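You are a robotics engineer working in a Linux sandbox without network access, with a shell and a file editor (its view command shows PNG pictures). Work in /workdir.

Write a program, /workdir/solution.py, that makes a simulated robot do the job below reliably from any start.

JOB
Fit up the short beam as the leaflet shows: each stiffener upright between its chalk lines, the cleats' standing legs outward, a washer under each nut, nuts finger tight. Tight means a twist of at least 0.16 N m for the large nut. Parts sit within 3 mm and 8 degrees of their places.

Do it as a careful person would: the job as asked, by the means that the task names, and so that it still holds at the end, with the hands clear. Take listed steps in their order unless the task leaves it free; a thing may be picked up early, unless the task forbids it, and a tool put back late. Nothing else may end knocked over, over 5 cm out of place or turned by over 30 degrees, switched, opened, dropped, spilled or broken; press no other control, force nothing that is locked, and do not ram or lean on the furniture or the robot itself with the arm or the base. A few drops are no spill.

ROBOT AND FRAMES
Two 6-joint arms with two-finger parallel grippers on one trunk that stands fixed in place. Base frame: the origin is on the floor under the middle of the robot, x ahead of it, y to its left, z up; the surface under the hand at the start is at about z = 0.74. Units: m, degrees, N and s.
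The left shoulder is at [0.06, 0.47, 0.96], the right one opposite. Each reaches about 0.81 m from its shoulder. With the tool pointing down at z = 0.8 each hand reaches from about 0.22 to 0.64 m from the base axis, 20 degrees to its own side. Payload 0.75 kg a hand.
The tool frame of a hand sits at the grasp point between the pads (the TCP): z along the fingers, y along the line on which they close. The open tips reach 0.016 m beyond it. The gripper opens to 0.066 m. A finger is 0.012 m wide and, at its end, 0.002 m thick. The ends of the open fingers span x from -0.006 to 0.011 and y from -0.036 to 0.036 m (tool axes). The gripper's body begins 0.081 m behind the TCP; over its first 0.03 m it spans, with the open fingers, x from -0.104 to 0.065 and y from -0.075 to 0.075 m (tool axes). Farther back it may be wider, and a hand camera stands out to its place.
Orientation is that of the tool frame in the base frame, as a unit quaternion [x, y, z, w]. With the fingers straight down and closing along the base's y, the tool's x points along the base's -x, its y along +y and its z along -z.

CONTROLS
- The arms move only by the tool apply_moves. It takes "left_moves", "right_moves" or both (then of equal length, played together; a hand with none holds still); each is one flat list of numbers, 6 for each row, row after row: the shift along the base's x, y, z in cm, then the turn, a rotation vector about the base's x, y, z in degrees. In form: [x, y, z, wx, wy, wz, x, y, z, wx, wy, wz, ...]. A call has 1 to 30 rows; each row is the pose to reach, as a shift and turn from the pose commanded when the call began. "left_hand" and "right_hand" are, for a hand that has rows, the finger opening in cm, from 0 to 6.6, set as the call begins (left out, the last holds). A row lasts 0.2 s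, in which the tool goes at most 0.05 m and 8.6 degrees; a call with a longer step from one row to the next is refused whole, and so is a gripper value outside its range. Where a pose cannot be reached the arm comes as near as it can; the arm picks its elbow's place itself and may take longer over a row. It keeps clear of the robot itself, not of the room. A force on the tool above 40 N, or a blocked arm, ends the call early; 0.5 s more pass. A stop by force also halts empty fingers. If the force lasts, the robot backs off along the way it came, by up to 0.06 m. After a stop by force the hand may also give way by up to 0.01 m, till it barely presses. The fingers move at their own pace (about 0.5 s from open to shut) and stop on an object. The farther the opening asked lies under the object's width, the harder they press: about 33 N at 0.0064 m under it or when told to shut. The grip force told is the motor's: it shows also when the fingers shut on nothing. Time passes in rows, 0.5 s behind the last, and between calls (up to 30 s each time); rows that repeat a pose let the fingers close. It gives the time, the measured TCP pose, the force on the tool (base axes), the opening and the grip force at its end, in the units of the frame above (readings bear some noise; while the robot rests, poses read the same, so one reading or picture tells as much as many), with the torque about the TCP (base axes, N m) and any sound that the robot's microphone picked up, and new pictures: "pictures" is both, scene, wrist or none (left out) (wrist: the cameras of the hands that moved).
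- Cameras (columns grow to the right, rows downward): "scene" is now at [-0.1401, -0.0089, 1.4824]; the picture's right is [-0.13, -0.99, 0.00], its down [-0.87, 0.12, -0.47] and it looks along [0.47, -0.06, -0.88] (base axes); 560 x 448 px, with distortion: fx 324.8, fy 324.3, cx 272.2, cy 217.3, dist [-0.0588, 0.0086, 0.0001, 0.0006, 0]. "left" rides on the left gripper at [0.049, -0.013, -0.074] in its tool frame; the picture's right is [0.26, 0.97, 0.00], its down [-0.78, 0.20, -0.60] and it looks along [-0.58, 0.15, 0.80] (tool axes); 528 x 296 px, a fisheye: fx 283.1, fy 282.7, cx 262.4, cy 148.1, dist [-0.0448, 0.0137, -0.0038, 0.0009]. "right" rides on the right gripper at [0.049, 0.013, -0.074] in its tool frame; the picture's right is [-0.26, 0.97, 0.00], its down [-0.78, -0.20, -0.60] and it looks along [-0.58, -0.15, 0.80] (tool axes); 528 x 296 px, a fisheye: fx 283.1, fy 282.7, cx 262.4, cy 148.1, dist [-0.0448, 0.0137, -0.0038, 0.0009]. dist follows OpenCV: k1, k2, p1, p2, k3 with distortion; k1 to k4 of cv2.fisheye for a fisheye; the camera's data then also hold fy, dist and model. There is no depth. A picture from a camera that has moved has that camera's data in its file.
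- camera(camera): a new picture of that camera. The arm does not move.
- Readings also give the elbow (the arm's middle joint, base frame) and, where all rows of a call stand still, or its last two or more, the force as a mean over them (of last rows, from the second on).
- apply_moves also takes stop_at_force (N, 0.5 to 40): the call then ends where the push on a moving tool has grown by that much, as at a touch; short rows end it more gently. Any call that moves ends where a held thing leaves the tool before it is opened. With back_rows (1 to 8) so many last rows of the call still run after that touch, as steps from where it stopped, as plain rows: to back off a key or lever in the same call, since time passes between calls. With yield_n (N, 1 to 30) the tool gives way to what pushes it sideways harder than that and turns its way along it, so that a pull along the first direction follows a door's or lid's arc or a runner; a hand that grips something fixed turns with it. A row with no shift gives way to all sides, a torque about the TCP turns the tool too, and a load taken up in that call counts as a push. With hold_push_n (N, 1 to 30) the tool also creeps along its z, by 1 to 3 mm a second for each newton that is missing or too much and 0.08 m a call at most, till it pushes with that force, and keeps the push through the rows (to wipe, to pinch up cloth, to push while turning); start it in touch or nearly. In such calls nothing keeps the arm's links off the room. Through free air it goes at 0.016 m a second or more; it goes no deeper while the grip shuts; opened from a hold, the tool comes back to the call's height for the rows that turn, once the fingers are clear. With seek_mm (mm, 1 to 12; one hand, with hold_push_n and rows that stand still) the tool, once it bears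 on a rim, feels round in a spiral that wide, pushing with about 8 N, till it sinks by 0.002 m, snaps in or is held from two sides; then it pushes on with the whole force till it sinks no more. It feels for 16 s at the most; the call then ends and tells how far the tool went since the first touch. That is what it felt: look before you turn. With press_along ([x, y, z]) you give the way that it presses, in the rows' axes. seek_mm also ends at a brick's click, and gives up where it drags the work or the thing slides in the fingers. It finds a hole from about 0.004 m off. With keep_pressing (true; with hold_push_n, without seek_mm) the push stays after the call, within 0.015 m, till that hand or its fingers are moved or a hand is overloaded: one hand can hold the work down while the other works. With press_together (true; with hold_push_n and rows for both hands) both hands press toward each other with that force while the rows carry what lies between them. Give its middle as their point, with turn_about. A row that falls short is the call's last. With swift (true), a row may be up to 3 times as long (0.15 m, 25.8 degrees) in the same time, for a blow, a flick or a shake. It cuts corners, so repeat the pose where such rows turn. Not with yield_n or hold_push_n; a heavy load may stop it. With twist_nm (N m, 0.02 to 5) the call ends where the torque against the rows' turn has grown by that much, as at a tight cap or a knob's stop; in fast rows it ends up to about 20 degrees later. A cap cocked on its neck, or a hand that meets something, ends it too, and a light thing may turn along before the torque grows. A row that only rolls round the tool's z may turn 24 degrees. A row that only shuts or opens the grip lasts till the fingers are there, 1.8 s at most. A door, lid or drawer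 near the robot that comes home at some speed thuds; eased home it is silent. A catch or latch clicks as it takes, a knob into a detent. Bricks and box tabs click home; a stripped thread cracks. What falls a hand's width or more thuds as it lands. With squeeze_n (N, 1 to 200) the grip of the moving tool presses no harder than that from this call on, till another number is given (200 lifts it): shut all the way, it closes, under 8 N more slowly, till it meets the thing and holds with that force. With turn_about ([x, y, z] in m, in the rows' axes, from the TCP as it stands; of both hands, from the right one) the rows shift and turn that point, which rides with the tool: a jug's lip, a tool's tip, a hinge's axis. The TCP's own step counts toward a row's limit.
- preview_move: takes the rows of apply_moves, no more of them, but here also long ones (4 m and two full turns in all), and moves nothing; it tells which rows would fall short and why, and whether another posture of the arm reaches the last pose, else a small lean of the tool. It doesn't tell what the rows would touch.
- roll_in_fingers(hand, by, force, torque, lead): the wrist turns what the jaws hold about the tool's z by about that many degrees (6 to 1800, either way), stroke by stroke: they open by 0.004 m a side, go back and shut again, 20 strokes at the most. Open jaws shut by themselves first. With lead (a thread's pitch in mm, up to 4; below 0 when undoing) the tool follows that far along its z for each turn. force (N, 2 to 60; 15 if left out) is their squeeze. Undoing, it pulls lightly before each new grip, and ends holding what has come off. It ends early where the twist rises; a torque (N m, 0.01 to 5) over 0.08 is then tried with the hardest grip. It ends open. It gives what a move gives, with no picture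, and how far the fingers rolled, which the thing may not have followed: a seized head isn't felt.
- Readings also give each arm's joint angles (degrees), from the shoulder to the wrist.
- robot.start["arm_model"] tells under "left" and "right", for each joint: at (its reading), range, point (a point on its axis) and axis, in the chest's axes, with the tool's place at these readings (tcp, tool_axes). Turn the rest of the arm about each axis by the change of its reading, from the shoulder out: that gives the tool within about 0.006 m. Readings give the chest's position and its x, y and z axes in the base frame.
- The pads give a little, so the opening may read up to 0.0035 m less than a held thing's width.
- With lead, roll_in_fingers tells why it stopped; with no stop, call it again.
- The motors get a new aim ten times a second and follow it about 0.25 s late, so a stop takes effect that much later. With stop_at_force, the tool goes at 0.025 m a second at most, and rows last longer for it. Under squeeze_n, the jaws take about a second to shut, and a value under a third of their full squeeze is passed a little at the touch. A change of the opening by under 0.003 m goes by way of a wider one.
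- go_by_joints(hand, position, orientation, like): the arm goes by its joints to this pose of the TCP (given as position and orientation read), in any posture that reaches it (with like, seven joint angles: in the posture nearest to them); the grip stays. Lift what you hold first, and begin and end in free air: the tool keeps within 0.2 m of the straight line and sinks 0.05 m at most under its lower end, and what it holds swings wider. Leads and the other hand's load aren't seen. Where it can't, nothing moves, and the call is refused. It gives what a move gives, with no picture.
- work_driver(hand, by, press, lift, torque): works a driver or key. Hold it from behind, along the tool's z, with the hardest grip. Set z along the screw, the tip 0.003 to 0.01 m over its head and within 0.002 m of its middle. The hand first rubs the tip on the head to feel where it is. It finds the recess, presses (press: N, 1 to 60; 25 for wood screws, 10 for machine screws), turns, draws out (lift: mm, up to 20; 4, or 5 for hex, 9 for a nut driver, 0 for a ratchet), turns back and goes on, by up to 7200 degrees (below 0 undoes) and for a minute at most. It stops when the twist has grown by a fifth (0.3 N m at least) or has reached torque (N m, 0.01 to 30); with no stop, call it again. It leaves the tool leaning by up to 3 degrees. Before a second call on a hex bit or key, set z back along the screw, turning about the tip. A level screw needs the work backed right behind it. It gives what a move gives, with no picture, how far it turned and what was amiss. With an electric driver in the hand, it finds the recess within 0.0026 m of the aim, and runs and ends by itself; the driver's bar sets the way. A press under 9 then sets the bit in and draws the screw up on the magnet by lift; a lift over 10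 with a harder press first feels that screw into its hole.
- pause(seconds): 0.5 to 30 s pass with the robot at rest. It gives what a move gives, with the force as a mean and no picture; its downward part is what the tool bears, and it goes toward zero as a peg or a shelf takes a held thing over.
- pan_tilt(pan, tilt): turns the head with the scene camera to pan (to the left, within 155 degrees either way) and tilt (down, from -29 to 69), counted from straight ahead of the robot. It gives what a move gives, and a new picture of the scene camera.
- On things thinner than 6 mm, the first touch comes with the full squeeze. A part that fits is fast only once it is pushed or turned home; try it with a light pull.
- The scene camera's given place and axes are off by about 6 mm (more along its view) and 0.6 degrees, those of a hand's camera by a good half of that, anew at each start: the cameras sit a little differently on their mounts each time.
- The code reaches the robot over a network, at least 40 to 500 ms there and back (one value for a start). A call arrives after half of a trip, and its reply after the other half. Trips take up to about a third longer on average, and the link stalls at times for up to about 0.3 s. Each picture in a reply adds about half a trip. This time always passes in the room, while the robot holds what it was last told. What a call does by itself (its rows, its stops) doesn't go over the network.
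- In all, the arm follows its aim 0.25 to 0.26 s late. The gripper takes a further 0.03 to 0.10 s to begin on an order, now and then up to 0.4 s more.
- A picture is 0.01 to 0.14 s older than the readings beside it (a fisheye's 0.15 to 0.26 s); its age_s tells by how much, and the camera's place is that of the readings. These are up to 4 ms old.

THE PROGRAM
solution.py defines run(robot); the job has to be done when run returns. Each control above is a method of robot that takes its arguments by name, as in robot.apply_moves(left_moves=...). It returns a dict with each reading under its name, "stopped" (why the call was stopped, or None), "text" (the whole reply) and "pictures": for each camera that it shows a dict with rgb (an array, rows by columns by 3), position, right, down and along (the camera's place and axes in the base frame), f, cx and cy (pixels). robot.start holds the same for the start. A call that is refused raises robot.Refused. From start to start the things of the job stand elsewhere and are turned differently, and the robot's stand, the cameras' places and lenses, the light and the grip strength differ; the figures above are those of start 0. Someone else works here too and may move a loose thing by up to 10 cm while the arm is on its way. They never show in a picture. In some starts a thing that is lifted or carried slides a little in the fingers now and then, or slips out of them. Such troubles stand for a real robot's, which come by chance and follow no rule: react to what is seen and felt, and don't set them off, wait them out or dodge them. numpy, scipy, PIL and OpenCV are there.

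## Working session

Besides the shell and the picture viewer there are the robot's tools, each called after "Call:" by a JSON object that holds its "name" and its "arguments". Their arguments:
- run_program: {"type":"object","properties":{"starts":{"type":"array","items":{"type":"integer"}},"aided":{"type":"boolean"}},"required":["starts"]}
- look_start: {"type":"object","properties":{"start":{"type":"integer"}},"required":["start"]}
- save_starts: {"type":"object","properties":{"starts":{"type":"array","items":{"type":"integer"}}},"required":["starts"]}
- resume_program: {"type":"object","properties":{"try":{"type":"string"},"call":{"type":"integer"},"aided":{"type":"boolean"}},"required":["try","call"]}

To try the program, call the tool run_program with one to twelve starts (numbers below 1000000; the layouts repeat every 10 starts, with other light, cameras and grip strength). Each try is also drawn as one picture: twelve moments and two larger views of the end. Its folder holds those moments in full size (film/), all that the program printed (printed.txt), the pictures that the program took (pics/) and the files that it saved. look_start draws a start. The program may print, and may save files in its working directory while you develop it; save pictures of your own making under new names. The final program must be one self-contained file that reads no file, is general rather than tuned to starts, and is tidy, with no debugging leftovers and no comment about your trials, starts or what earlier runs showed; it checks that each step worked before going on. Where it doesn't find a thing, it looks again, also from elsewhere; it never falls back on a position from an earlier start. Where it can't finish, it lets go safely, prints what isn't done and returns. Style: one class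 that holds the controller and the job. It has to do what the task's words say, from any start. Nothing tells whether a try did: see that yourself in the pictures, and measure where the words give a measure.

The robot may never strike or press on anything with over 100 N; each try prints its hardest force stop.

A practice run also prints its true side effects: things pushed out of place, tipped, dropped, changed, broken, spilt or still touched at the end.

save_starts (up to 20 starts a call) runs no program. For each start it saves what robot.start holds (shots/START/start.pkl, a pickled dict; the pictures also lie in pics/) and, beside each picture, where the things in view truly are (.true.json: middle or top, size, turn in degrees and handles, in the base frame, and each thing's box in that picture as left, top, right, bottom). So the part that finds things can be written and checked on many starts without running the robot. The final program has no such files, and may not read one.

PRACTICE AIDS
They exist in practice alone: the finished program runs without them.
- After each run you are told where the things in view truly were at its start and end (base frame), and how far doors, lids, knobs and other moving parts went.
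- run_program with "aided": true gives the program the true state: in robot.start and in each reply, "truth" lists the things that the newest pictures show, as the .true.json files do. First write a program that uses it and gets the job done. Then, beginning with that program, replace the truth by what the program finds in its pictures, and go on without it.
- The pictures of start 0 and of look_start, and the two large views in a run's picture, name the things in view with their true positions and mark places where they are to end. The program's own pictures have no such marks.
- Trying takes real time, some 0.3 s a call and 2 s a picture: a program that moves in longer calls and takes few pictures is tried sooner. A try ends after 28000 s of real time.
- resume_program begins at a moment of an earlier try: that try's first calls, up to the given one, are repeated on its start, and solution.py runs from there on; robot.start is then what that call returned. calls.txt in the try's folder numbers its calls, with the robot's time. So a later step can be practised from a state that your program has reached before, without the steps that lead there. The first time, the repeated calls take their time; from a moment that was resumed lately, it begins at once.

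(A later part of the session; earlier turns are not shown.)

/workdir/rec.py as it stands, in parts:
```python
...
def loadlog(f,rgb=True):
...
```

```bash
cd /workdir && cat src/d_control.py dev.py rec.py solution.py
```

```text
# ---------------------------------------------------------------- the controller and the job

class BeamFitter:
    """Finds the parts, moves the arms by what the hand cameras see, and fits up the beam."""

    def __init__(self, robot):
        self.robot, self.reply = robot, robot.start
        self.arms = {hand: SimpleNamespace(
            aim=read_pose(robot.start, hand), aim_known=False, opening=0.066, held=None, load=0.0,
            trim=np.zeros((2, 6)), offsets=np.zeros(6), mount=np.eye(4), slack=np.zeros(6)) for hand in SIDE}
        self.shapes = {"beam": beam_shape(), "stiffener": plate_shape(), "cleat": cleat_shape(),
                       "washer": washer_shape(), "nut": nut_shape()}
        self.beam, self.beam_guess, self.sightings = None, None, []
        self.errors, self.doubt = np.zeros(30), np.diag(self.error_priors() ** 2)

    # ------------------------------------------------------------ calibration

    @staticmethod
    def error_priors():
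        """Likely sizes of the errors: the beam's pose, then each arm's joints and camera mount."""
        arm = np.r_[np.array([1.2, 1.0, 1.0, 2.5, 2.0, 3.0]) * DEG, [0.0025] * 3, [0.25 * DEG] * 3]
        return np.r_[0.008, 0.008, 0.003, 0.05 * DEG, 0.05 * DEG, 1 * DEG, arm, arm]

    @staticmethod
    def slots(hand):
        first = 6 if hand == "left" else 18
        return slice(first, first + 6), slice(first + 6, first + 12)

    def camera_pose(self, hand, q, told, slack=0.0):
        arm = self.arms[hand]
        return forward(hand, q + arm.offsets + slack) @ inverse(forward(hand, q)) @ told @ arm.mount

    def predict(self, hand, q, told):
        """How the camera should see the beam (the fingers, if q is None), and the errors' effect on that."""
        joints, mount = self.slots(hand)
        arm, effect = self.arms[hand], np.zeros((6, 30))
        if q is None:
            view = inverse(MOUNT[hand] @ arm.mount)
        else:
            view = inverse(self.camera_pose(hand, q, told)) @ self.beam
            effect[:, :6] = np.eye(6)
            back = np.kron(np.eye(2), self.beam[:3, :3].T)
            effect[:, joints] = -back @ jacobian(hand, q + arm.offsets, self.beam[:3, 3])
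        effect[:, mount] = -adjoint(inverse(view))
        return view, effect

    def calibrate(self):
        """Least squares over all sightings for the beam's pose, the joints' offsets and the camera mounts."""
        prior = np.diag(self.error_priors() ** -2.0)
        for _ in range(3):
            normal, pull = prior.copy(), -prior @ self.errors
            for hand, q, told, seen, info in self.sightings:
                view, effect = self.predict(hand, q, told)
                miss = untwist(inverse(view) @ seen)
                weighted = effect.T @ info / np.sqrt(1 + miss @ info @ miss / 20)
                normal, pull = normal + weighted @ effect, pull + weighted @ miss
            self.doubt = np.linalg.inv(normal)
            self.errors = self.errors + self.doubt @ pull
            self.beam = self.beam_guess @ twist(self.errors[:6])
            for hand, arm in self.arms.items():
                joints, mount = self.slots(hand)
                arm.offsets, arm.mount = self.errors[joints], twist(self.errors[mount])

    def record(self, hand, q, told, seen, info, play):
        """Keeps a sighting, trusted no further than the play (a spread) that the model leaves out."""
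        info = 0.4 * info
        info = info - info @ play @ np.linalg.solve(np.eye(play.shape[1]) + play.T @ info @ play, play.T @ info)
        self.sightings.append((hand, q, told, seen, info))
        self.calibrate()

    def sight_fingers(self, hand, pic):
        view, effect = self.predict(hand, None, None)
        play = spread_of((0.0002, 0.0005, 0.0003), 0.1)
        spread = np.linalg.cholesky(effect @ self.doubt @ effect.T + play @ play.T)
        bare = SimpleNamespace(**{**vars(pic), "pose": np.eye(4), "free": np.ones_like(pic.free)})
        fit = search(bare, finger_shape(round(self.arms[hand].opening, 4)), view, spread)
        if fit and fit.share > 0.75:
            self.record(hand, None, None, fit.pose, fit.info, play)
        return fit

    def sight_beam(self, hand, pic, thing, blockers=()):
        """Finds the camera's true pose from the beam; an empty hand learns from it for good."""
        arm, q = self.arms[hand], self.joints(hand)
        view, effect = self.predict(hand, q, pic.told)
        by_joints = effect[:, self.slots(hand)[0]]
        bend = np.array([0.04, 0.04, 0.05, 0.1, 0.1, 0.1]) * DEG * (1 + 10 * arm.load)
        play = by_joints * bend
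        spread = np.linalg.cholesky(effect @ self.doubt @ effect.T + play @ play.T)
        fit = search(pic, thing, pic.pose @ view, spread, blockers, tries=6)
        if not fit or fit.size < 25 or fit.share < 0.6:
            return None
        seen = inverse(pic.pose) @ fit.pose
        if not arm.load:
            self.record(hand, q, pic.told, seen, fit.info, play)
            view = self.predict(hand, q, pic.told)[0]
        weighted = play.T @ fit.info * 0.4
        arm.slack = bend * np.linalg.solve(np.eye(6) + weighted @ play, weighted @ untwist(inverse(view) @ seen))
        pic.pose = self.camera_pose(hand, q, pic.told, arm.slack)
        return fit

    def hand_picture(self, hand):
        """The hand's newest picture with its true pose, the fingers masked out."""
        if hand not in self.reply.get("pictures", {}):
            self.reply = {**self.reply, **self.robot.camera(camera=hand)}
        arm, pic = self.arms[hand], picture(self.reply["pictures"][hand])
        pic.pose = self.camera_pose(hand, self.joints(hand), pic.told, arm.slack)
        pic.tool = pic.pose @ inverse(MOUNT[hand] @ arm.mount)
        for body in finger_shape(round(self.reply[hand + "_grip_width"], 3)).bodies:
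            cover(pic, carry(inverse(MOUNT[hand] @ arm.mount), body))
        return pic

    # ------------------------------------------------------------ motion

    def joints(self, hand):
        return read_joints(self.reply, hand)

    def tool(self, hand):
        """Where the tool truly is."""
        arm = self.arms[hand]
        return forward(hand, self.joints(hand) + arm.offsets + arm.slack)

    def motor_angles(self, hand, tool):
        arm = self.arms[hand]
        return solve_joints(hand, tool) - arm.offsets - arm.slack

    def send(self, hand, aims, opening=None, look=False, **options):
        """Plays the aims row by row. Returns whether they ran to their end."""
        arm, rows, last = self.arms[hand], [], self.arms[hand].aim
        for aim in aims:
            rows += between(last, aim, 0.048, 8.3 * DEG)
            last = aim
        while rows:
            count = next((i for i, row in enumerate(rows[:30]) if np.linalg.norm(gap(arm.aim, row)[3:]) > 2.9), 30)
            part, rows = rows[:count], rows[count:]
            call = {hand + "_moves": [float(value) for row in part
                                      for value in gap(arm.aim, row) * np.repeat([100, 1 / DEG], 3)], **options}
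            if opening is not None:
                call[hand + "_hand"], arm.opening, opening = round(100 * opening, 2), opening, None
            if look and not rows:
                call["pictures"] = "wrist"
            self.reply = self.robot.apply_moves(**call)
            arm.aim = part[-1]
            if self.reply["stopped"]:
                q = self.joints(hand)
                arm.aim, arm.aim_known = forward(hand, q - rest_band(hand, q, arm.load).mean(0)), False
                return False
        return True

    def follow(self, hand, poses, opening=None, wait=0, look=False, free=True, **options):
        """Leads the tool through these true poses, each joint's aim set ahead by its sag and friction."""
        arm, start = self.arms[hand], self.joints(hand)
        track = np.array([start] + [self.motor_angles(hand, pose) for pose in poses])
        low, high = rest_band(hand, start, arm.load) + arm.trim
        place = np.clip((start - solve_joints(hand, arm.aim) - low) / (high - low), 0.15, 0.85)
        aims, turned, since = [arm.aim] * wait, start.copy(), start.copy()
        for previous, q in zip(track, track[1:]):
            going = np.abs(q - turned) > 0.025 * DEG
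            new_place = np.where(going, q < turned, place)
            since = np.where(new_place != place, turned, since)
            if np.abs(new_place - place)[1:3].max() > 0.4:
                low, high = rest_band(hand, previous, arm.load) + arm.trim
                aims.append(forward(hand, previous - low - new_place * (high - low)))
            place, turned = new_place, np.where(going, q, turned)
            low, high = rest_band(hand, q, arm.load) + arm.trim
            aims.append(forward(hand, q - low - place * (high - low)))
        if not self.send(hand, aims + aims[-1:] * (1 + look), opening, look, **options):
            return False
        if free:
            reached = self.joints(hand)
            for joint in np.flatnonzero(np.isin(place, (0, 1))):
                way, miss = int(place[joint]), reached[joint] - track[-1, joint]
                arm.trim[way, joint] = np.clip(arm.trim[way, joint] + 0.7 * miss, -1.5 * DEG, 1.5 * DEG)
            arm.trim += np.outer([-0.5, 0.5], np.maximum(arm.trim[0] - arm.trim[1] - 0.6 * (high - low), 0))
        return True

    def move(self, hand, goal, stride=0.03, **options):
        return self.follow(hand, between(self.tool(hand), goal, stride), **options)

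    def settle(self, hand, goal, within=0.0007, tries=5):
        """Creeps onto a pose in free air. Returns the distance left."""
        for attempt in range(tries + 1):
            miss = gap(self.tool(hand), goal)
            left = np.linalg.norm(miss[:3] * (1, 1, 0.5))
            if attempt == tries or left < within and np.linalg.norm(miss[3:]) < 0.7 * DEG:
                return left
            self.follow(hand, [goal])

    def jump(self, hand, goal):
        """Goes to a pose by the joints, after which the arm's aim is known exactly."""
        arm, q = self.arms[hand], self.motor_angles(hand, goal)
        aim = forward(hand, q - rest_band(hand, q, arm.load).mean(0))
        self.reply = self.robot.go_by_joints(hand=hand, position=aim[:3, 3].tolist(),
                                             orientation=Rotation.from_matrix(aim[:3, :3]).as_quat().tolist())
        arm.aim, arm.aim_known = aim, not self.reply["stopped"]
import time
from main import *
from rec import Rec
np.set_printoptions(precision=1,suppress=True,linewidth=200)
NAMES={'stiffener plate':'stiffener','end cleat':'cleat','thick washer':'washer','large nut':'nut'}
def truth(r,kind,near=None):
    out=[t for t in r.get('truth',[]) if NAMES.get(t['name'])==kind]
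    if near is not None: out.sort(key=lambda t:np.linalg.norm(np.array(t['centre'][:2])-near[:2]))
    return out
def tpose(t): return level([*t['centre'][:2],t['foot_top_z'][0]],t['yaw']*DEG)
def show(pic,items,name=None,s=1.5):
    im=cv2.resize(np.clip(pic.rgb[:,:,::-1]*(0.7+0.3*pic.free[...,None]),0,255).astype(np.uint8),None,fx=s,fy=s,interpolation=cv2.INTER_CUBIC).copy()
    for k,(thing,pose,*b) in enumerate(items):
        e=seen_edges(pic,thing,pose,b[0] if b else ())
        if len(e):
            for p in pixels_of(pic,carry(pose,e[:,:3])): cv2.circle(im,tuple(np.rint(((p+0.5)*s-0.5)*16).astype(int).tolist()),12,[(0,255,0),(255,0,255),(0,255,255),(255,255,0)][k%4],-1,cv2.LINE_AA,4)
    if name: cv2.imwrite(name,im)
    return im
def fmt(M): return f"{M[:3,3]*1000} r{turn_of(M[:3,:3])/DEG}"
class Dev(BeamFitter):
    def __init__(s,robot): super().__init__(Rec(robot))
    def say(s,h,tag,goal=None,kind=None):
        r=s.reply; t=s.tool(h); e=''
        if goal is not None: g=gap(goal,t); e=f'err {g[:3]*1000} {g[3:]/DEG}'
        if kind:
            x=truth(r,kind,t[:3,3])
            if x: e+=f" true {x[0]['centre']} y{x[0]['yaw']} t{x[0]['tilt']}"
        snd=[l for l in r['text'].split('\n') if 'sound' in l or 'heard' in l]
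        print(s.robot.n,tag,t[:3,3]*1000,e,'F',r[h+'_force'],'Mz',r[h+'_moment'][2],'w',r[h+'_grip_width'],r[h+'_finger_force'],r['stopped'] or '',*snd,flush=True)
    def boot(s,hands=SIDE):
        th=truth(s.robot.start,'stiffener'); bx=th[0]['centre'][0]+0.145; by=(th[0]['centre'][1]+th[1]['centre'][1])/2
        s.beam=s.beam_guess=level([bx,by,0.752])
        for h in SIDE: s.jump(h,pointing([0.25,0.43*SIDE[h],1.0]))
        for h in hands:
            g=SIDE[h]
            for k,(dx,dy,z,hd,tl,op) in enumerate([(-.12,.17,.98,-25,10,.066),(-.07,.2,.93,-80,0,.045),(-.10,.12,.90,20,15,.066),(-.12,.1,.93,-30,-15,.03),(-.03,.15,.88,-45,20,.066)]):
                goal=pointing([bx+dx,by+g*dy,z],g*hd*DEG,tl*DEG)
                while stretch(h,goal)>0.58: goal=shifted(goal,(SHOULDER[h]-goal[:3,3])*[.02,.02,0])
                s.move(h,goal,opening=op,look=True); pic=s.hand_picture(h); a=s.sight_fingers(h,pic); pic=s.hand_picture(h); b=s.sight_beam(h,pic,s.shapes['beam'])
                print(h,k,'%.2f'%a.share,b and '%.2f %d'%(b.share,b.size),'beam',s.beam[:3,3]*1000,'off',s.arms[h].offsets/DEG,'mount',s.arms[h].mount[:3,3]*1000,'slack',s.arms[h].slack/DEG*10)
            s.move(h,pointing([0.28,0.35*g,1.0]))
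import pickle,cv2,time,numpy as np
class Rec:
    def __init__(s,robot):
        s._r=robot; s.start=robot.start; s.Refused=robot.Refused; s._f=open('log.pkl','wb'); s.n=0; s._put('start',{},robot.start)
    def _put(s,name,kw,r):
        r=dict(r); r['pictures']={k:{**{a:b for a,b in p.items() if a!='rgb'}} for k,p in r.get('pictures',{}).items()},
        r['pictures']=r['pictures'][0]
        for k,p in s._last.items() if name!='start' else s.start['pictures'].items():
            r['pictures'][k]['png']=cv2.imencode('.png',p['rgb'][:,:,::-1])[1].tobytes()
        pickle.dump((name,kw,r),s._f); s._f.flush()
    def note(s,**kw): pickle.dump(('note',kw,None),s._f); s._f.flush()
    def __getattr__(s,name):
        def f(**kw):
            r=getattr(s._r,name)(**kw); s.n+=1; s._last=r.get('pictures',{}); s._put(name,kw,r); return r
        return f
def loadlog(f,rgb=True):
    out=[]; fh=open(f,'rb')
    while True:
        try: n,kw,r=pickle.load(fh)
        except (EOFError,pickle.UnpicklingError): return out
        if r and rgb:
            for p in r['pictures'].values(): p['rgb']=cv2.imdecode(np.frombuffer(p.pop('png'),np.uint8),1)[:,:,::-1].copy()
        out.append((n,kw,r))
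import sys; sys.path.insert(0,'/workdir')
from dev import *
def run(robot):
    d=Dev(robot); d.boot(); T0=robot.start
    h='right'; nut=tpose(truth(T0,'nut',np.array([.26,-.122]))[0]); hd=wrap(yaw_of(nut)+30*DEG-60*DEG,60*DEG)+60*DEG
    G=pointing(nut[:3,3]+[0,0,0.0015+TIP],hd)
    d.move(h,shifted(G,UP*.1),opening=.04); d.say(h,'over',shifted(G,UP*.1))
    g=shifted(G,UP*.025); d.move(h,g); d.say(h,'near',g)
    for i in range(4): d.follow(h,[g]); d.say(h,'settle',g)
    d.move(h,G,stride=.008,look=True); d.say(h,'down',G,'nut')
    d.send(h,[d.arms[h].aim]*4,opening=0,look=True); d.say(h,'shut',G,'nut')
    g=shifted(G,UP*.12); d.move(h,g,look=True); d.say(h,'up',g,'nut')
    stud=carry(d.beam,[-STUD_X,-STUD_Y,STUD_TOP]); print('stud',stud*1000)
    P=pointing(stud+[0,0,0.0015+TIP],90*DEG)
    d.move(h,shifted(P,UP*.04)); g=shifted(P,UP*.008); d.move(h,g); d.settle(h,g); d.send(h,[d.arms[h].aim],look=True); d.say(h,'above',g,'nut')
    pic=d.hand_picture(h); d.sight_beam(h,pic,d.shapes['beam']); print(d.arms[h].slack/DEG*10); d.settle(h,g); d.say(h,'above',g)
    for k in range(1,8):
        g=shifted(P,UP*(.008-.003*k)); d.follow(h,[g],free=False,look=True); d.say(h,'press',g,'nut')
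    for k in range(1,7):
        g0=g; g=moved(g,np.r_[0,0,0,0,0,-30*DEG]); d.follow(h,between(g0,g,1),free=False,look=True); d.say(h,'turn',g,'nut')
    print(d.reply['text'])
    d.send(h,[d.arms[h].aim]*3,opening=.034,look=True); d.say(h,'open',g,'nut')
    g=shifted(d.tool(h),UP*.0); g=pointing(np.r_[stud[:2],stud[2]+TIP-.003],90*DEG); d.move(h,g,free=False,look=True);  d.say(h,'back',g,'nut')
    r=d.robot.roll_in_fingers(hand=h,by=720,lead=2,force=15); d.reply=r; print(r['text']); d.reply={**r,**d.robot.camera(camera=h)}; d.say(h,'rolled',g,'nut')
    r=d.robot.roll_in_fingers(hand=h,by=1800,lead=2,force=15,torque=0.3); d.reply=r; print(r['text']); d.reply={**r,**d.robot.camera(camera=h)}; d.say(h,'rolled',g,'nut')
```

```bash
cd /workdir && cat runs/005_start0/printed.txt | cut -c1-260 | tail -90; cat mont.py up.py; cat ba.py; cat shots/0/pics/000_scene.true.json | head -60
```

```text
[ 0.2  0.1  0.1 -0.3  0.1 -0.4]
28 above [ 417.  -201.   844.4] err [ 0.2 -0.1  0.1] [ 0.  -0.1  0. ] F [1.5, 0.6, -2.6] Mz 0.01 w 0.0231 33.8 
29 press [ 416.2 -201.9  841.2] err [-0.6 -0.9 -0.1] [-0.1  0.  -0.3] true [0.416, -0.201, 0.831] y-1.0 t0 F [1.7, 0.1, 1.1] Mz 0.01 w 0.0231 33.7 
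30 press [ 417.1 -200.9  840. ] err [0.4 0.  1.7] [ 0.1 -0.2  0.2] true [0.417, -0.201, 0.83] y0.0 t0 F [-2.8, -2.0, 0.7] Mz -0.04 w 0.0231 32.7 
31 press [ 416.8 -201.5  835.9] err [ 0.  -0.6  0.6] [ 0.1 -0.2 -0.2] true [0.417, -0.2, 0.826] y-1.0 t1 F [2.4, 1.7, 1.9] Mz 0.03 w 0.0231 32.8 
32 press [ 417.4 -201.3  834.2] err [ 0.6 -0.4  1.9] [ 0.  -0.1  0.2] true [0.417, -0.2, 0.824] y0.0 t0 F [-6.2, -7.0, 3.6] Mz 0.0 w 0.0231 32.8 
33 press [ 417.4 -201.5  834.1] err [ 0.7 -0.5  4.8] [ 0.1 -0.3 -0.2] true [0.417, -0.2, 0.824] y-1.0 t0 F [-0.2, -1.0, 16.2] Mz -0.01 w 0.0231 32.9 
34 press [ 417.5 -201.4  834. ] err [ 0.8 -0.4  7.7] [ 0.1 -0.3 -0.1] true [0.417, -0.2, 0.824] y-1.0 t0 F [-2.5, -3.1, 20.8] Mz -0.02 w 0.0231 32.8 
35 press [ 417.4 -201.5  833.5] err [ 0.7 -0.5 10.2] [ 0.2 -0.4 -0.1] true [0.417, -0.2, 0.824] y-1.0 t0 F [-4.7, -4.8, 21.1] Mz -0.04 w 0.0231 32.6 
36 turn [ 417.  -200.9  832.7] err [0.2 0.  9.4] [ 0.2 -0.6  0.4] true [0.417, -0.2, 0.824] y-30.0 t0 F [-3.1, -4.8, 20.4] Mz 0.08 w 0.0231 32.4 
37 turn [ 416.9 -200.6  832.3] err [0.1 0.4 9.1] [ 0.4 -0.3 -0.3] true [0.417, -0.2, 0.824] y-61.0 t0 F [-12.1, -8.5, 15.4] Mz 0.04 w 0.0231 33.2 
38 turn [ 417.  -200.4  832. ] err [0.2 0.5 8.7] [ 0.2 -0.4  0.3] true [0.417, -0.2, 0.823] y-90.0 t0 F [-8.8, -6.9, 16.7] Mz 0.02 w 0.0231 32.7 
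39 turn [ 417.1 -200.3  831.7] err [0.3 0.6 8.5] [ 0.4 -0.4 -0.2] true [0.417, -0.2, 0.823] y-121.0 t0 F [-2.8, -1.6, 16.5] Mz 0.03 w 0.0231 33.4 
40 turn [ 417.3 -200.1  831.5] err [0.5 0.9 8.2] [ 0.4 -0.5 -0.1] true [0.417, -0.2, 0.823] y-151.0 t0 F [-3.9, -1.2, 14.6] Mz 0.02 w 0.0231 33.5 
41 turn [ 417.5 -199.5  831.2] err [0.7 1.4 8. ] [ 0.4 -0.4 -0.1] true [0.417, -0.2, 0.823] y179.0 t0 F [-9.6, -7.0, 12.2] Mz 0.06 w 0.0231 33.3 
time_s: 93.6
left_position: [0.2816, 0.356, 1.0002]
left_orientation: [0.009, 1.0, 0.019, 0.012]
left_force: [0.4, -0.2, 0.1]
left_mean force: [0.62, -0.19, -0.37]
left_moment: [-0.01, 0.0, 0.03]
left_grip_width: 0.0661
left_finger_force: 0.0
left_joint angles: [29.3, -19.7, 0.0, 121.7, -2.6, 77.8, 28.7]
left_elbow: [0.0194, 0.4902, 1.2625]
right_position: [0.4167, -0.2009, 0.8331]
right_orientation: [0.732, 0.681, 0.006, -0.022]
right_force: [-9.6, -7.0, 12.2]
right_mean force: [-9.86, -5.81, 12.02]
right_moment: [-0.1, 0.02, 0.06]
right_grip_width: 0.0231
right_finger_force: 33.3
right_joint angles: [35.8, 28.1, 0.0, 95.0, 3.1, 56.5, 128.1]
right_elbow: [0.2173, -0.3572, 1.195]
right joints allow a turn about the tool's z of: [40.0, -300.0]
chest position: [-0.0003, -0.0001, 0.9599]
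chest axes: [[1.0, 0.0, 0.0004], [0.0, 1.0, 0.0001], [-0.0004, -0.0001, 1.0]]
head pan, tilt: [-7.5, 61.7]
42 open [ 418.3 -200.6  825.3] err [1.5 0.4 2.1] [ 0.2 -0.2 -0.2] true [0.417, -0.2, 0.823] y179.0 t0 F [-3.3, -2.1, 1.1] Mz 0.04 w 0.0341 0.1 
44 back [ 418.4 -200.8  828.3] err [ 1.6  0.2 -3.4] [  0.5  -0.8 131.9] true [0.417, -0.2, 0.823] y179.0 t0 F [0.4, 2.0, -1.9] Mz 0.02 w 0.0341 0.0 
time_s: 183.8
left_position: [0.2815, 0.3562, 1.001]
left_orientation: [0.009, 1.0, 0.018, 0.013]
left_force: [-0.2, 0.3, 0.1]
left_mean force: [0.07, 0.06, -0.16]
left_moment: [-0.05, -0.02, 0.01]
left_grip_width: 0.0661
left_finger_force: 0.0
left_joint angles: [29.3, -19.8, 0.0, 121.7, -2.6, 77.8, 28.7]
left_elbow: [0.0221, 0.4923, 1.263]
right_position: [0.4209, -0.1979, 0.8154]
right_orientation: [-0.341, 0.94, 0.033, 0.009]
right_force: [-0.4, 0.0, 0.7]
right_mean force: [0.35, 0.44, -0.98]
right_moment: [0.04, 0.03, 0.01]
right_grip_width: 0.0659
right_finger_force: 0.1
right_joint angles: [35.5, 30.0, 0.0, 95.8, 4.2, 52.3, -6.9]
right_elbow: [0.2216, -0.3512, 1.187]
chest position: [0.0, 0.0, 0.9599]
chest axes: [[1.0, 0.0, 0.0], [0.0, 1.0, 0.0], [0.0, 0.0, 1.0]]
head pan, tilt: [-7.5, 61.7]
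fingers rolled: 720.0
strokes: 6
46 rolled [ 421.2 -196.2  813.4] err [  4.4   4.8 -18.3] [  2.3  -0.3 -46.1] true [0.417, -0.2, 0.819] y-166.0 t0 F [-0.4, 0.0, 0.7] Mz 0.01 w 0.0659 0.1 
time_s: 257.5
left_position: [0.2814, 0.3561, 1.001]
left_orientation: [0.009, 1.0, 0.018, 0.013]
left_force: [-0.2, -0.8, 0.9]
left_mean force: [0.01, -0.01, 0.15]
left_moment: [-0.03, 0.0, -0.04]
left_grip_width: 0.0661
left_finger_force: 0.0
left_joint angles: [29.3, -19.8, 0.0, 121.7, -2.6, 77.8, 28.7]
left_elbow: [0.0221, 0.4923, 1.263]
right_position: [0.4163, -0.2025, 0.8134]
right_orientation: [0.865, 0.5, 0.012, -0.028]
right_force: [1.0, 0.3, -0.6]
right_mean force: [-0.05, -0.11, -1.46]
right_moment: [0.03, -0.01, 0.02]
right_grip_width: 0.0323
right_finger_force: 0.0
right_joint angles: [35.5, 29.4, 0.0, 97.3, 3.9, 51.7, 153.0]
right_elbow: [0.222, -0.3532, 1.1907]
chest position: [0.0, 0.0, 0.9599]
chest axes: [[1.0, 0.0, 0.0], [0.0, 1.0, 0.0], [0.0, 0.0, 1.0]]
head pan, tilt: [-7.5, 61.7]
fingers rolled: 946.0
strokes: 7
48 rolled [ 416.6 -200.8  811.5] err [ -0.1   0.1 -20.3] [ -0.9  -2.4 154.2] true [0.417, -0.2, 0.814] y-77.0 t0 F [1.0, 0.3, -0.6] Mz 0.02 w 0.0323 0.0 
import sys,cv2,numpy as np,os
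# mont.py out cols scale files...
out,cols,s=sys.argv[1],int(sys.argv[2]),float(sys.argv[3])
ims=[]
for f in sys.argv[4:]:
    im=cv2.imread(f); im=cv2.resize(im,None,fx=s,fy=s,interpolation=cv2.INTER_CUBIC if s>=1 else cv2.INTER_AREA)
    cv2.putText(im,os.path.basename(f)[:-4],(3,14),0,0.5,(0,255,255),1); ims.append(im)
H=max(i.shape[0] for i in ims);W=max(i.shape[1] for i in ims)
ims=[cv2.copyMakeBorder(i,0,H-i.shape[0],0,W-i.shape[1],0) for i in ims]
while len(ims)%cols: ims.append(np.zeros_like(ims[0]))
cv2.imwrite(out,np.vstack([np.hstack(ims[i:i+cols]) for i in range(0,len(ims),cols)]))
import sys,cv2
# up.py in out scale [x0 y0 x1 y1]
im=cv2.imread(sys.argv[1]); s=float(sys.argv[3])
if len(sys.argv)>4:
    x0,y0,x1,y1=map(int,sys.argv[4:8]); im=im[y0:y1,x0:x1]
cv2.imwrite(sys.argv[2],cv2.resize(im,None,fx=s,fy=s,interpolation=cv2.INTER_CUBIC))
from vis import *
def adjust(make,d,keys,obs,rounds=(7,5,4,3,3,2),verbose=True,prior=0.003):
    """obs: list of dict(pic,M0,B,u,others). refines dims d[keys]."""
    d0=d; d=dict(d)
    for reach in rounds:
        s=None; H=np.eye(len(keys))/prior**2; g=np.array([d0[k]-d[k] for k in keys])/prior**2; sh=[]
        for o in obs:
            mk=o.get('make',make); s=mk(d); alt=[mk({**d,k:d[k]+1e-5}) for k in keys]
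            f=refine(o['pic'],s,o['M0'],o['B'],o['u'],o.get('others'),steps=(3,reach),full=True)
            if f is None: continue
            o['u']=f['u']; o['f']=f; M=f['M']; eye=inv(M)[:3,3]; P,D,K,W=s.edges(eye); i=f['idx']
            uv,n,L,J=linearise(o['pic'],M,P[i],D[i]); e=((f['obs']-uv)*n).sum(1)
            Jd=np.array([(J[:,:3]*(a.edges(eye)[0][i]-P[i])).sum(1)/1e-5 for a in alt]).T
            w=f['w']; A=J@o['B']; Q=np.linalg.inv((A.T*w)@A+np.eye(A.shape[1])); C=(Jd.T*w)@A
            H+=(Jd.T*w)@Jd-C@Q@C.T; g+=Jd.T@(w*e)-C@Q@(A.T@(w*e)-o['u']); sh.append(f['share'])
        dd=np.linalg.solve(H,g)
        for k,x in zip(keys,dd): d[k]+=x
    if verbose: print('share %.3f'%np.mean(sh),{k:round(float(d[k])*1000,2) for k in keys})
    return d
{"time_s": 0.0, "things": [{"name": "stiffener plate", "centre": [0.3, 0.295, 0.762], "size": [0.144, 0.008, 0.038], "yaw": -90.0, "tilt": 0, "foot_top_z": [0.743, 0.781], "box": [102, 208, 162, 223]}, {"name": "end cleat", "centre": [0.418, 0.22, 0.765], "size": [0.075, 0.11, 0.05], "yaw": -128.0, "tilt": 0, "foot_top_z": [0.74, 0.79], "box": [143, 161, 187, 201]}, {"name": "stiffener plate", "centre": [0.3, -0.395, 0.762], "size": [0.144, 0.008, 0.038], "yaw": -90.0, "tilt": 0, "foot_top_z": [0.743, 0.781], "box": [366, 178, 422, 193]}, {"name": "end cleat", "centre": [0.492, -0.298, 0.765], "size": [0.075, 0.11, 0.05], "yaw": 25.0, "tilt": 0, "foot_top_z": [0.74, 0.79], "box": [326, 115, 362, 155]}, {"name": "thick washer", "centre": [0.27, 0.136, 0.758], "size": [0.03, 0.03, 0.004], "yaw": -90.0, "tilt": 0, "foot_top_z": [0.756, 0.76], "box": [189, 215, 201, 226]}, {"name": "thick washer", "centre": [0.27, 0.082, 0.758], "size": [0.03, 0.03, 0.004], "yaw": -90.0, "tilt": 0, "foot_top_z": [0.756, 0.76], "box": [210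, 212, 223, 224]}, {"name": "thick washer", "centre": [0.27, 0.028, 0.758], "size": [0.03, 0.03, 0.004], "yaw": -90.0, "tilt": 0, "foot_top_z": [0.756, 0.76], "box": [231, 210, 243, 221]}, {"name": "thick washer", "centre": [0.27, -0.026, 0.758], "size": [0.03, 0.03, 0.004], "yaw": -90.0, "tilt": 0, "foot_top_z": [0.756, 0.76], "box": [253, 208, 264, 218]}, {"name": "large nut", "centre": [0.35, -0.04, 0.746], "size": [0.024, 0.028, 0.013], "yaw": -119.0, "tilt": 0, "foot_top_z": [0.74, 0.753], "box": [255, 184, 265, 194]}, {"name": "large nut", "centre": [0.26, -0.122, 0.746], "size": [0.024, 0.028, 0.013], "yaw": -15.0, "tilt": 0, "foot_top_z": [0.74, 0.753], "box": [290, 208, 301, 219]}, {"name": "large nut", "centre": [0.374, -0.26, 0.746], "size": [0.024, 0.028, 0.013], "yaw": 1.0, "tilt": 2, "foot_top_z": [0.739, 0.754], "box": [332, 169, 342, 178]}, {"name": "large nut", "centre": [0.236, -0.258, 0.746], "size": [0.024, 0.028, 0.013], "yaw": 17.0, "tilt": 0, "foot_top_z": [0.74, 0.753], "box": [343, 210, 354, 221]}, {"name": "beam leaflet", "centre": [0.674, 0.011, 0.873], "size": [0.42, 0.193, 0.265], "yaw": -76.0, "tilt": 0, "foot_top_z": [0.74, 1.005], "box": [141, 4, 305, 149]}]}
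```

View /workdir/start0/pics/000_scene.png

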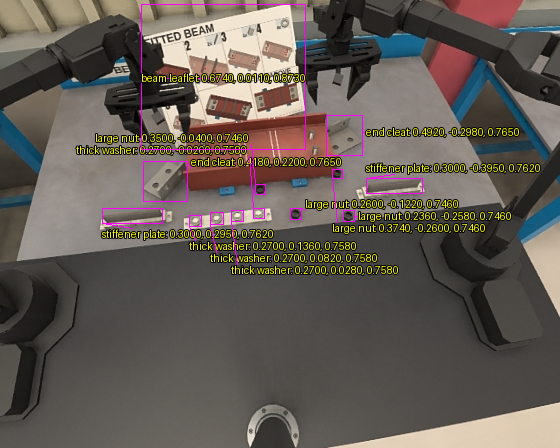

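```bash
cd /workdir && ls v runs/003_start0/pics | head -150 | tr '\n' ' '; python3 -c "
from rec import *
L=loadlog('runs/005_start0/log.pkl',False)
for n,kw,r in L[-4:]:
    print(n,kw,r.get('stopped'), [k for k in r.keys()])
    print(r['text'][-300:])
"; cat runs/005_start0/calls.txt | tail -5 | cut -c1-400
```

```text
runs/003_start0/pics: 000_left.json 000_left.png 000_right.json 000_right.png 000_scene.json 000_scene.png 004_scene.json 004_scene.png 005_left.json 005_left.png 006_left.json 006_left.png 007_left.json 007_left.png 009_left.json 009_left.png 010_left.json 010_left.png 011_left.json 011_left.png 013_left.json 013_left.png 014_left.json 014_left.png 015_left.json 015_left.png 017_left.json 017_left.png 018_left.json 018_left.png 019_left.json 019_left.png 020_left.json 020_left.png 022_left.json 022_left.png 023_left.json 023_left.png 026_right.json 026_right.png 028_right.json 028_right.png 029_right.json 029_right.png 030_right.json 030_right.png 032_right.json 032_right.png 033_right.json 033_right.png 035_right.json 035_right.png  v: a.png b.png c.png roll_in_fingers {'hand': 'right', 'by': 720, 'lead': 2, 'force': 15} None ['stopped', 'text', 'time_s', 'left_position', 'left_orientation', 'left_force', 'left_mean force', 'left_moment', 'left_grip_width', 'left_finger_force', 'left_joint angles', 'left_elbow', 'right_position', 'right_orientation', 'right_force', 'right_mean force', 'right_moment', 'right_grip_width', 'right_finger_force', 'right_joint angles', 'right_elbow', 'chest position', 'chest axes', 'head pan, tilt', 'fingers rolled', 'strokes', 'truth', 'pictures']
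ip_width: 0.0659
right_finger_force: 0.1
right_joint angles: [35.5, 30.0, 0.0, 95.8, 4.2, 52.3, -6.9]
right_elbow: [0.2216, -0.3512, 1.187]
chest position: [0.0, 0.0, 0.9599]
chest axes: [[1.0, 0.0, 0.0], [0.0, 1.0, 0.0], [0.0, 0.0, 1.0]]
head pan, tilt: [-7.5, 61.7]
fingers rolled: 720.0
strokes: 6
camera {'camera': 'right'} None ['stopped', 'text', 'taken', 'truth', 'pictures']
taken
roll_in_fingers {'hand': 'right', 'by': 1800, 'lead': 2, 'force': 15, 'torque': 0.3} None ['stopped', 'text', 'time_s', 'left_position', 'left_orientation', 'left_force', 'left_mean force', 'left_moment', 'left_grip_width', 'left_finger_force', 'left_joint angles', 'left_elbow', 'right_position', 'right_orientation', 'right_force', 'right_mean force', 'right_moment', 'right_grip_width', 'right_finger_force', 'right_joint angles', 'right_elbow', 'chest position', 'chest axes', 'head pan, tilt', 'fingers rolled', 'strokes', 'truth', 'pictures']
p_width: 0.0323
right_finger_force: 0.0
right_joint angles: [35.5, 29.4, 0.0, 97.3, 3.9, 51.7, 153.0]
right_elbow: [0.222, -0.3532, 1.1907]
chest position: [0.0, 0.0, 0.9599]
chest axes: [[1.0, 0.0, 0.0], [0.0, 1.0, 0.0], [0.0, 0.0, 1.0]]
head pan, tilt: [-7.5, 61.7]
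fingers rolled: 946.0
strokes: 7
camera {'camera': 'right'} None ['stopped', 'text', 'taken', 'truth', 'pictures']
taken
44 98.5 s apply_moves
45 183.8 s roll_in_fingers
46 183.9 s camera
47 257.5 s roll_in_fingers
48 257.7 s camera
```

```bash
cd /workdir && python3 mont.py v/a.png 4 0.75 runs/003_start0/pics/0{05,06,07,09,10,11,13,14,15,17,18,19,20,22,23}_left.png runs/003_start0/pics/0{26,28,29,30,32,33,35}_right.png && python3 up.py runs/003_start0/pics/004_scene.png v/b.png 4 130 30 400 260
```

```text
(no output)
```

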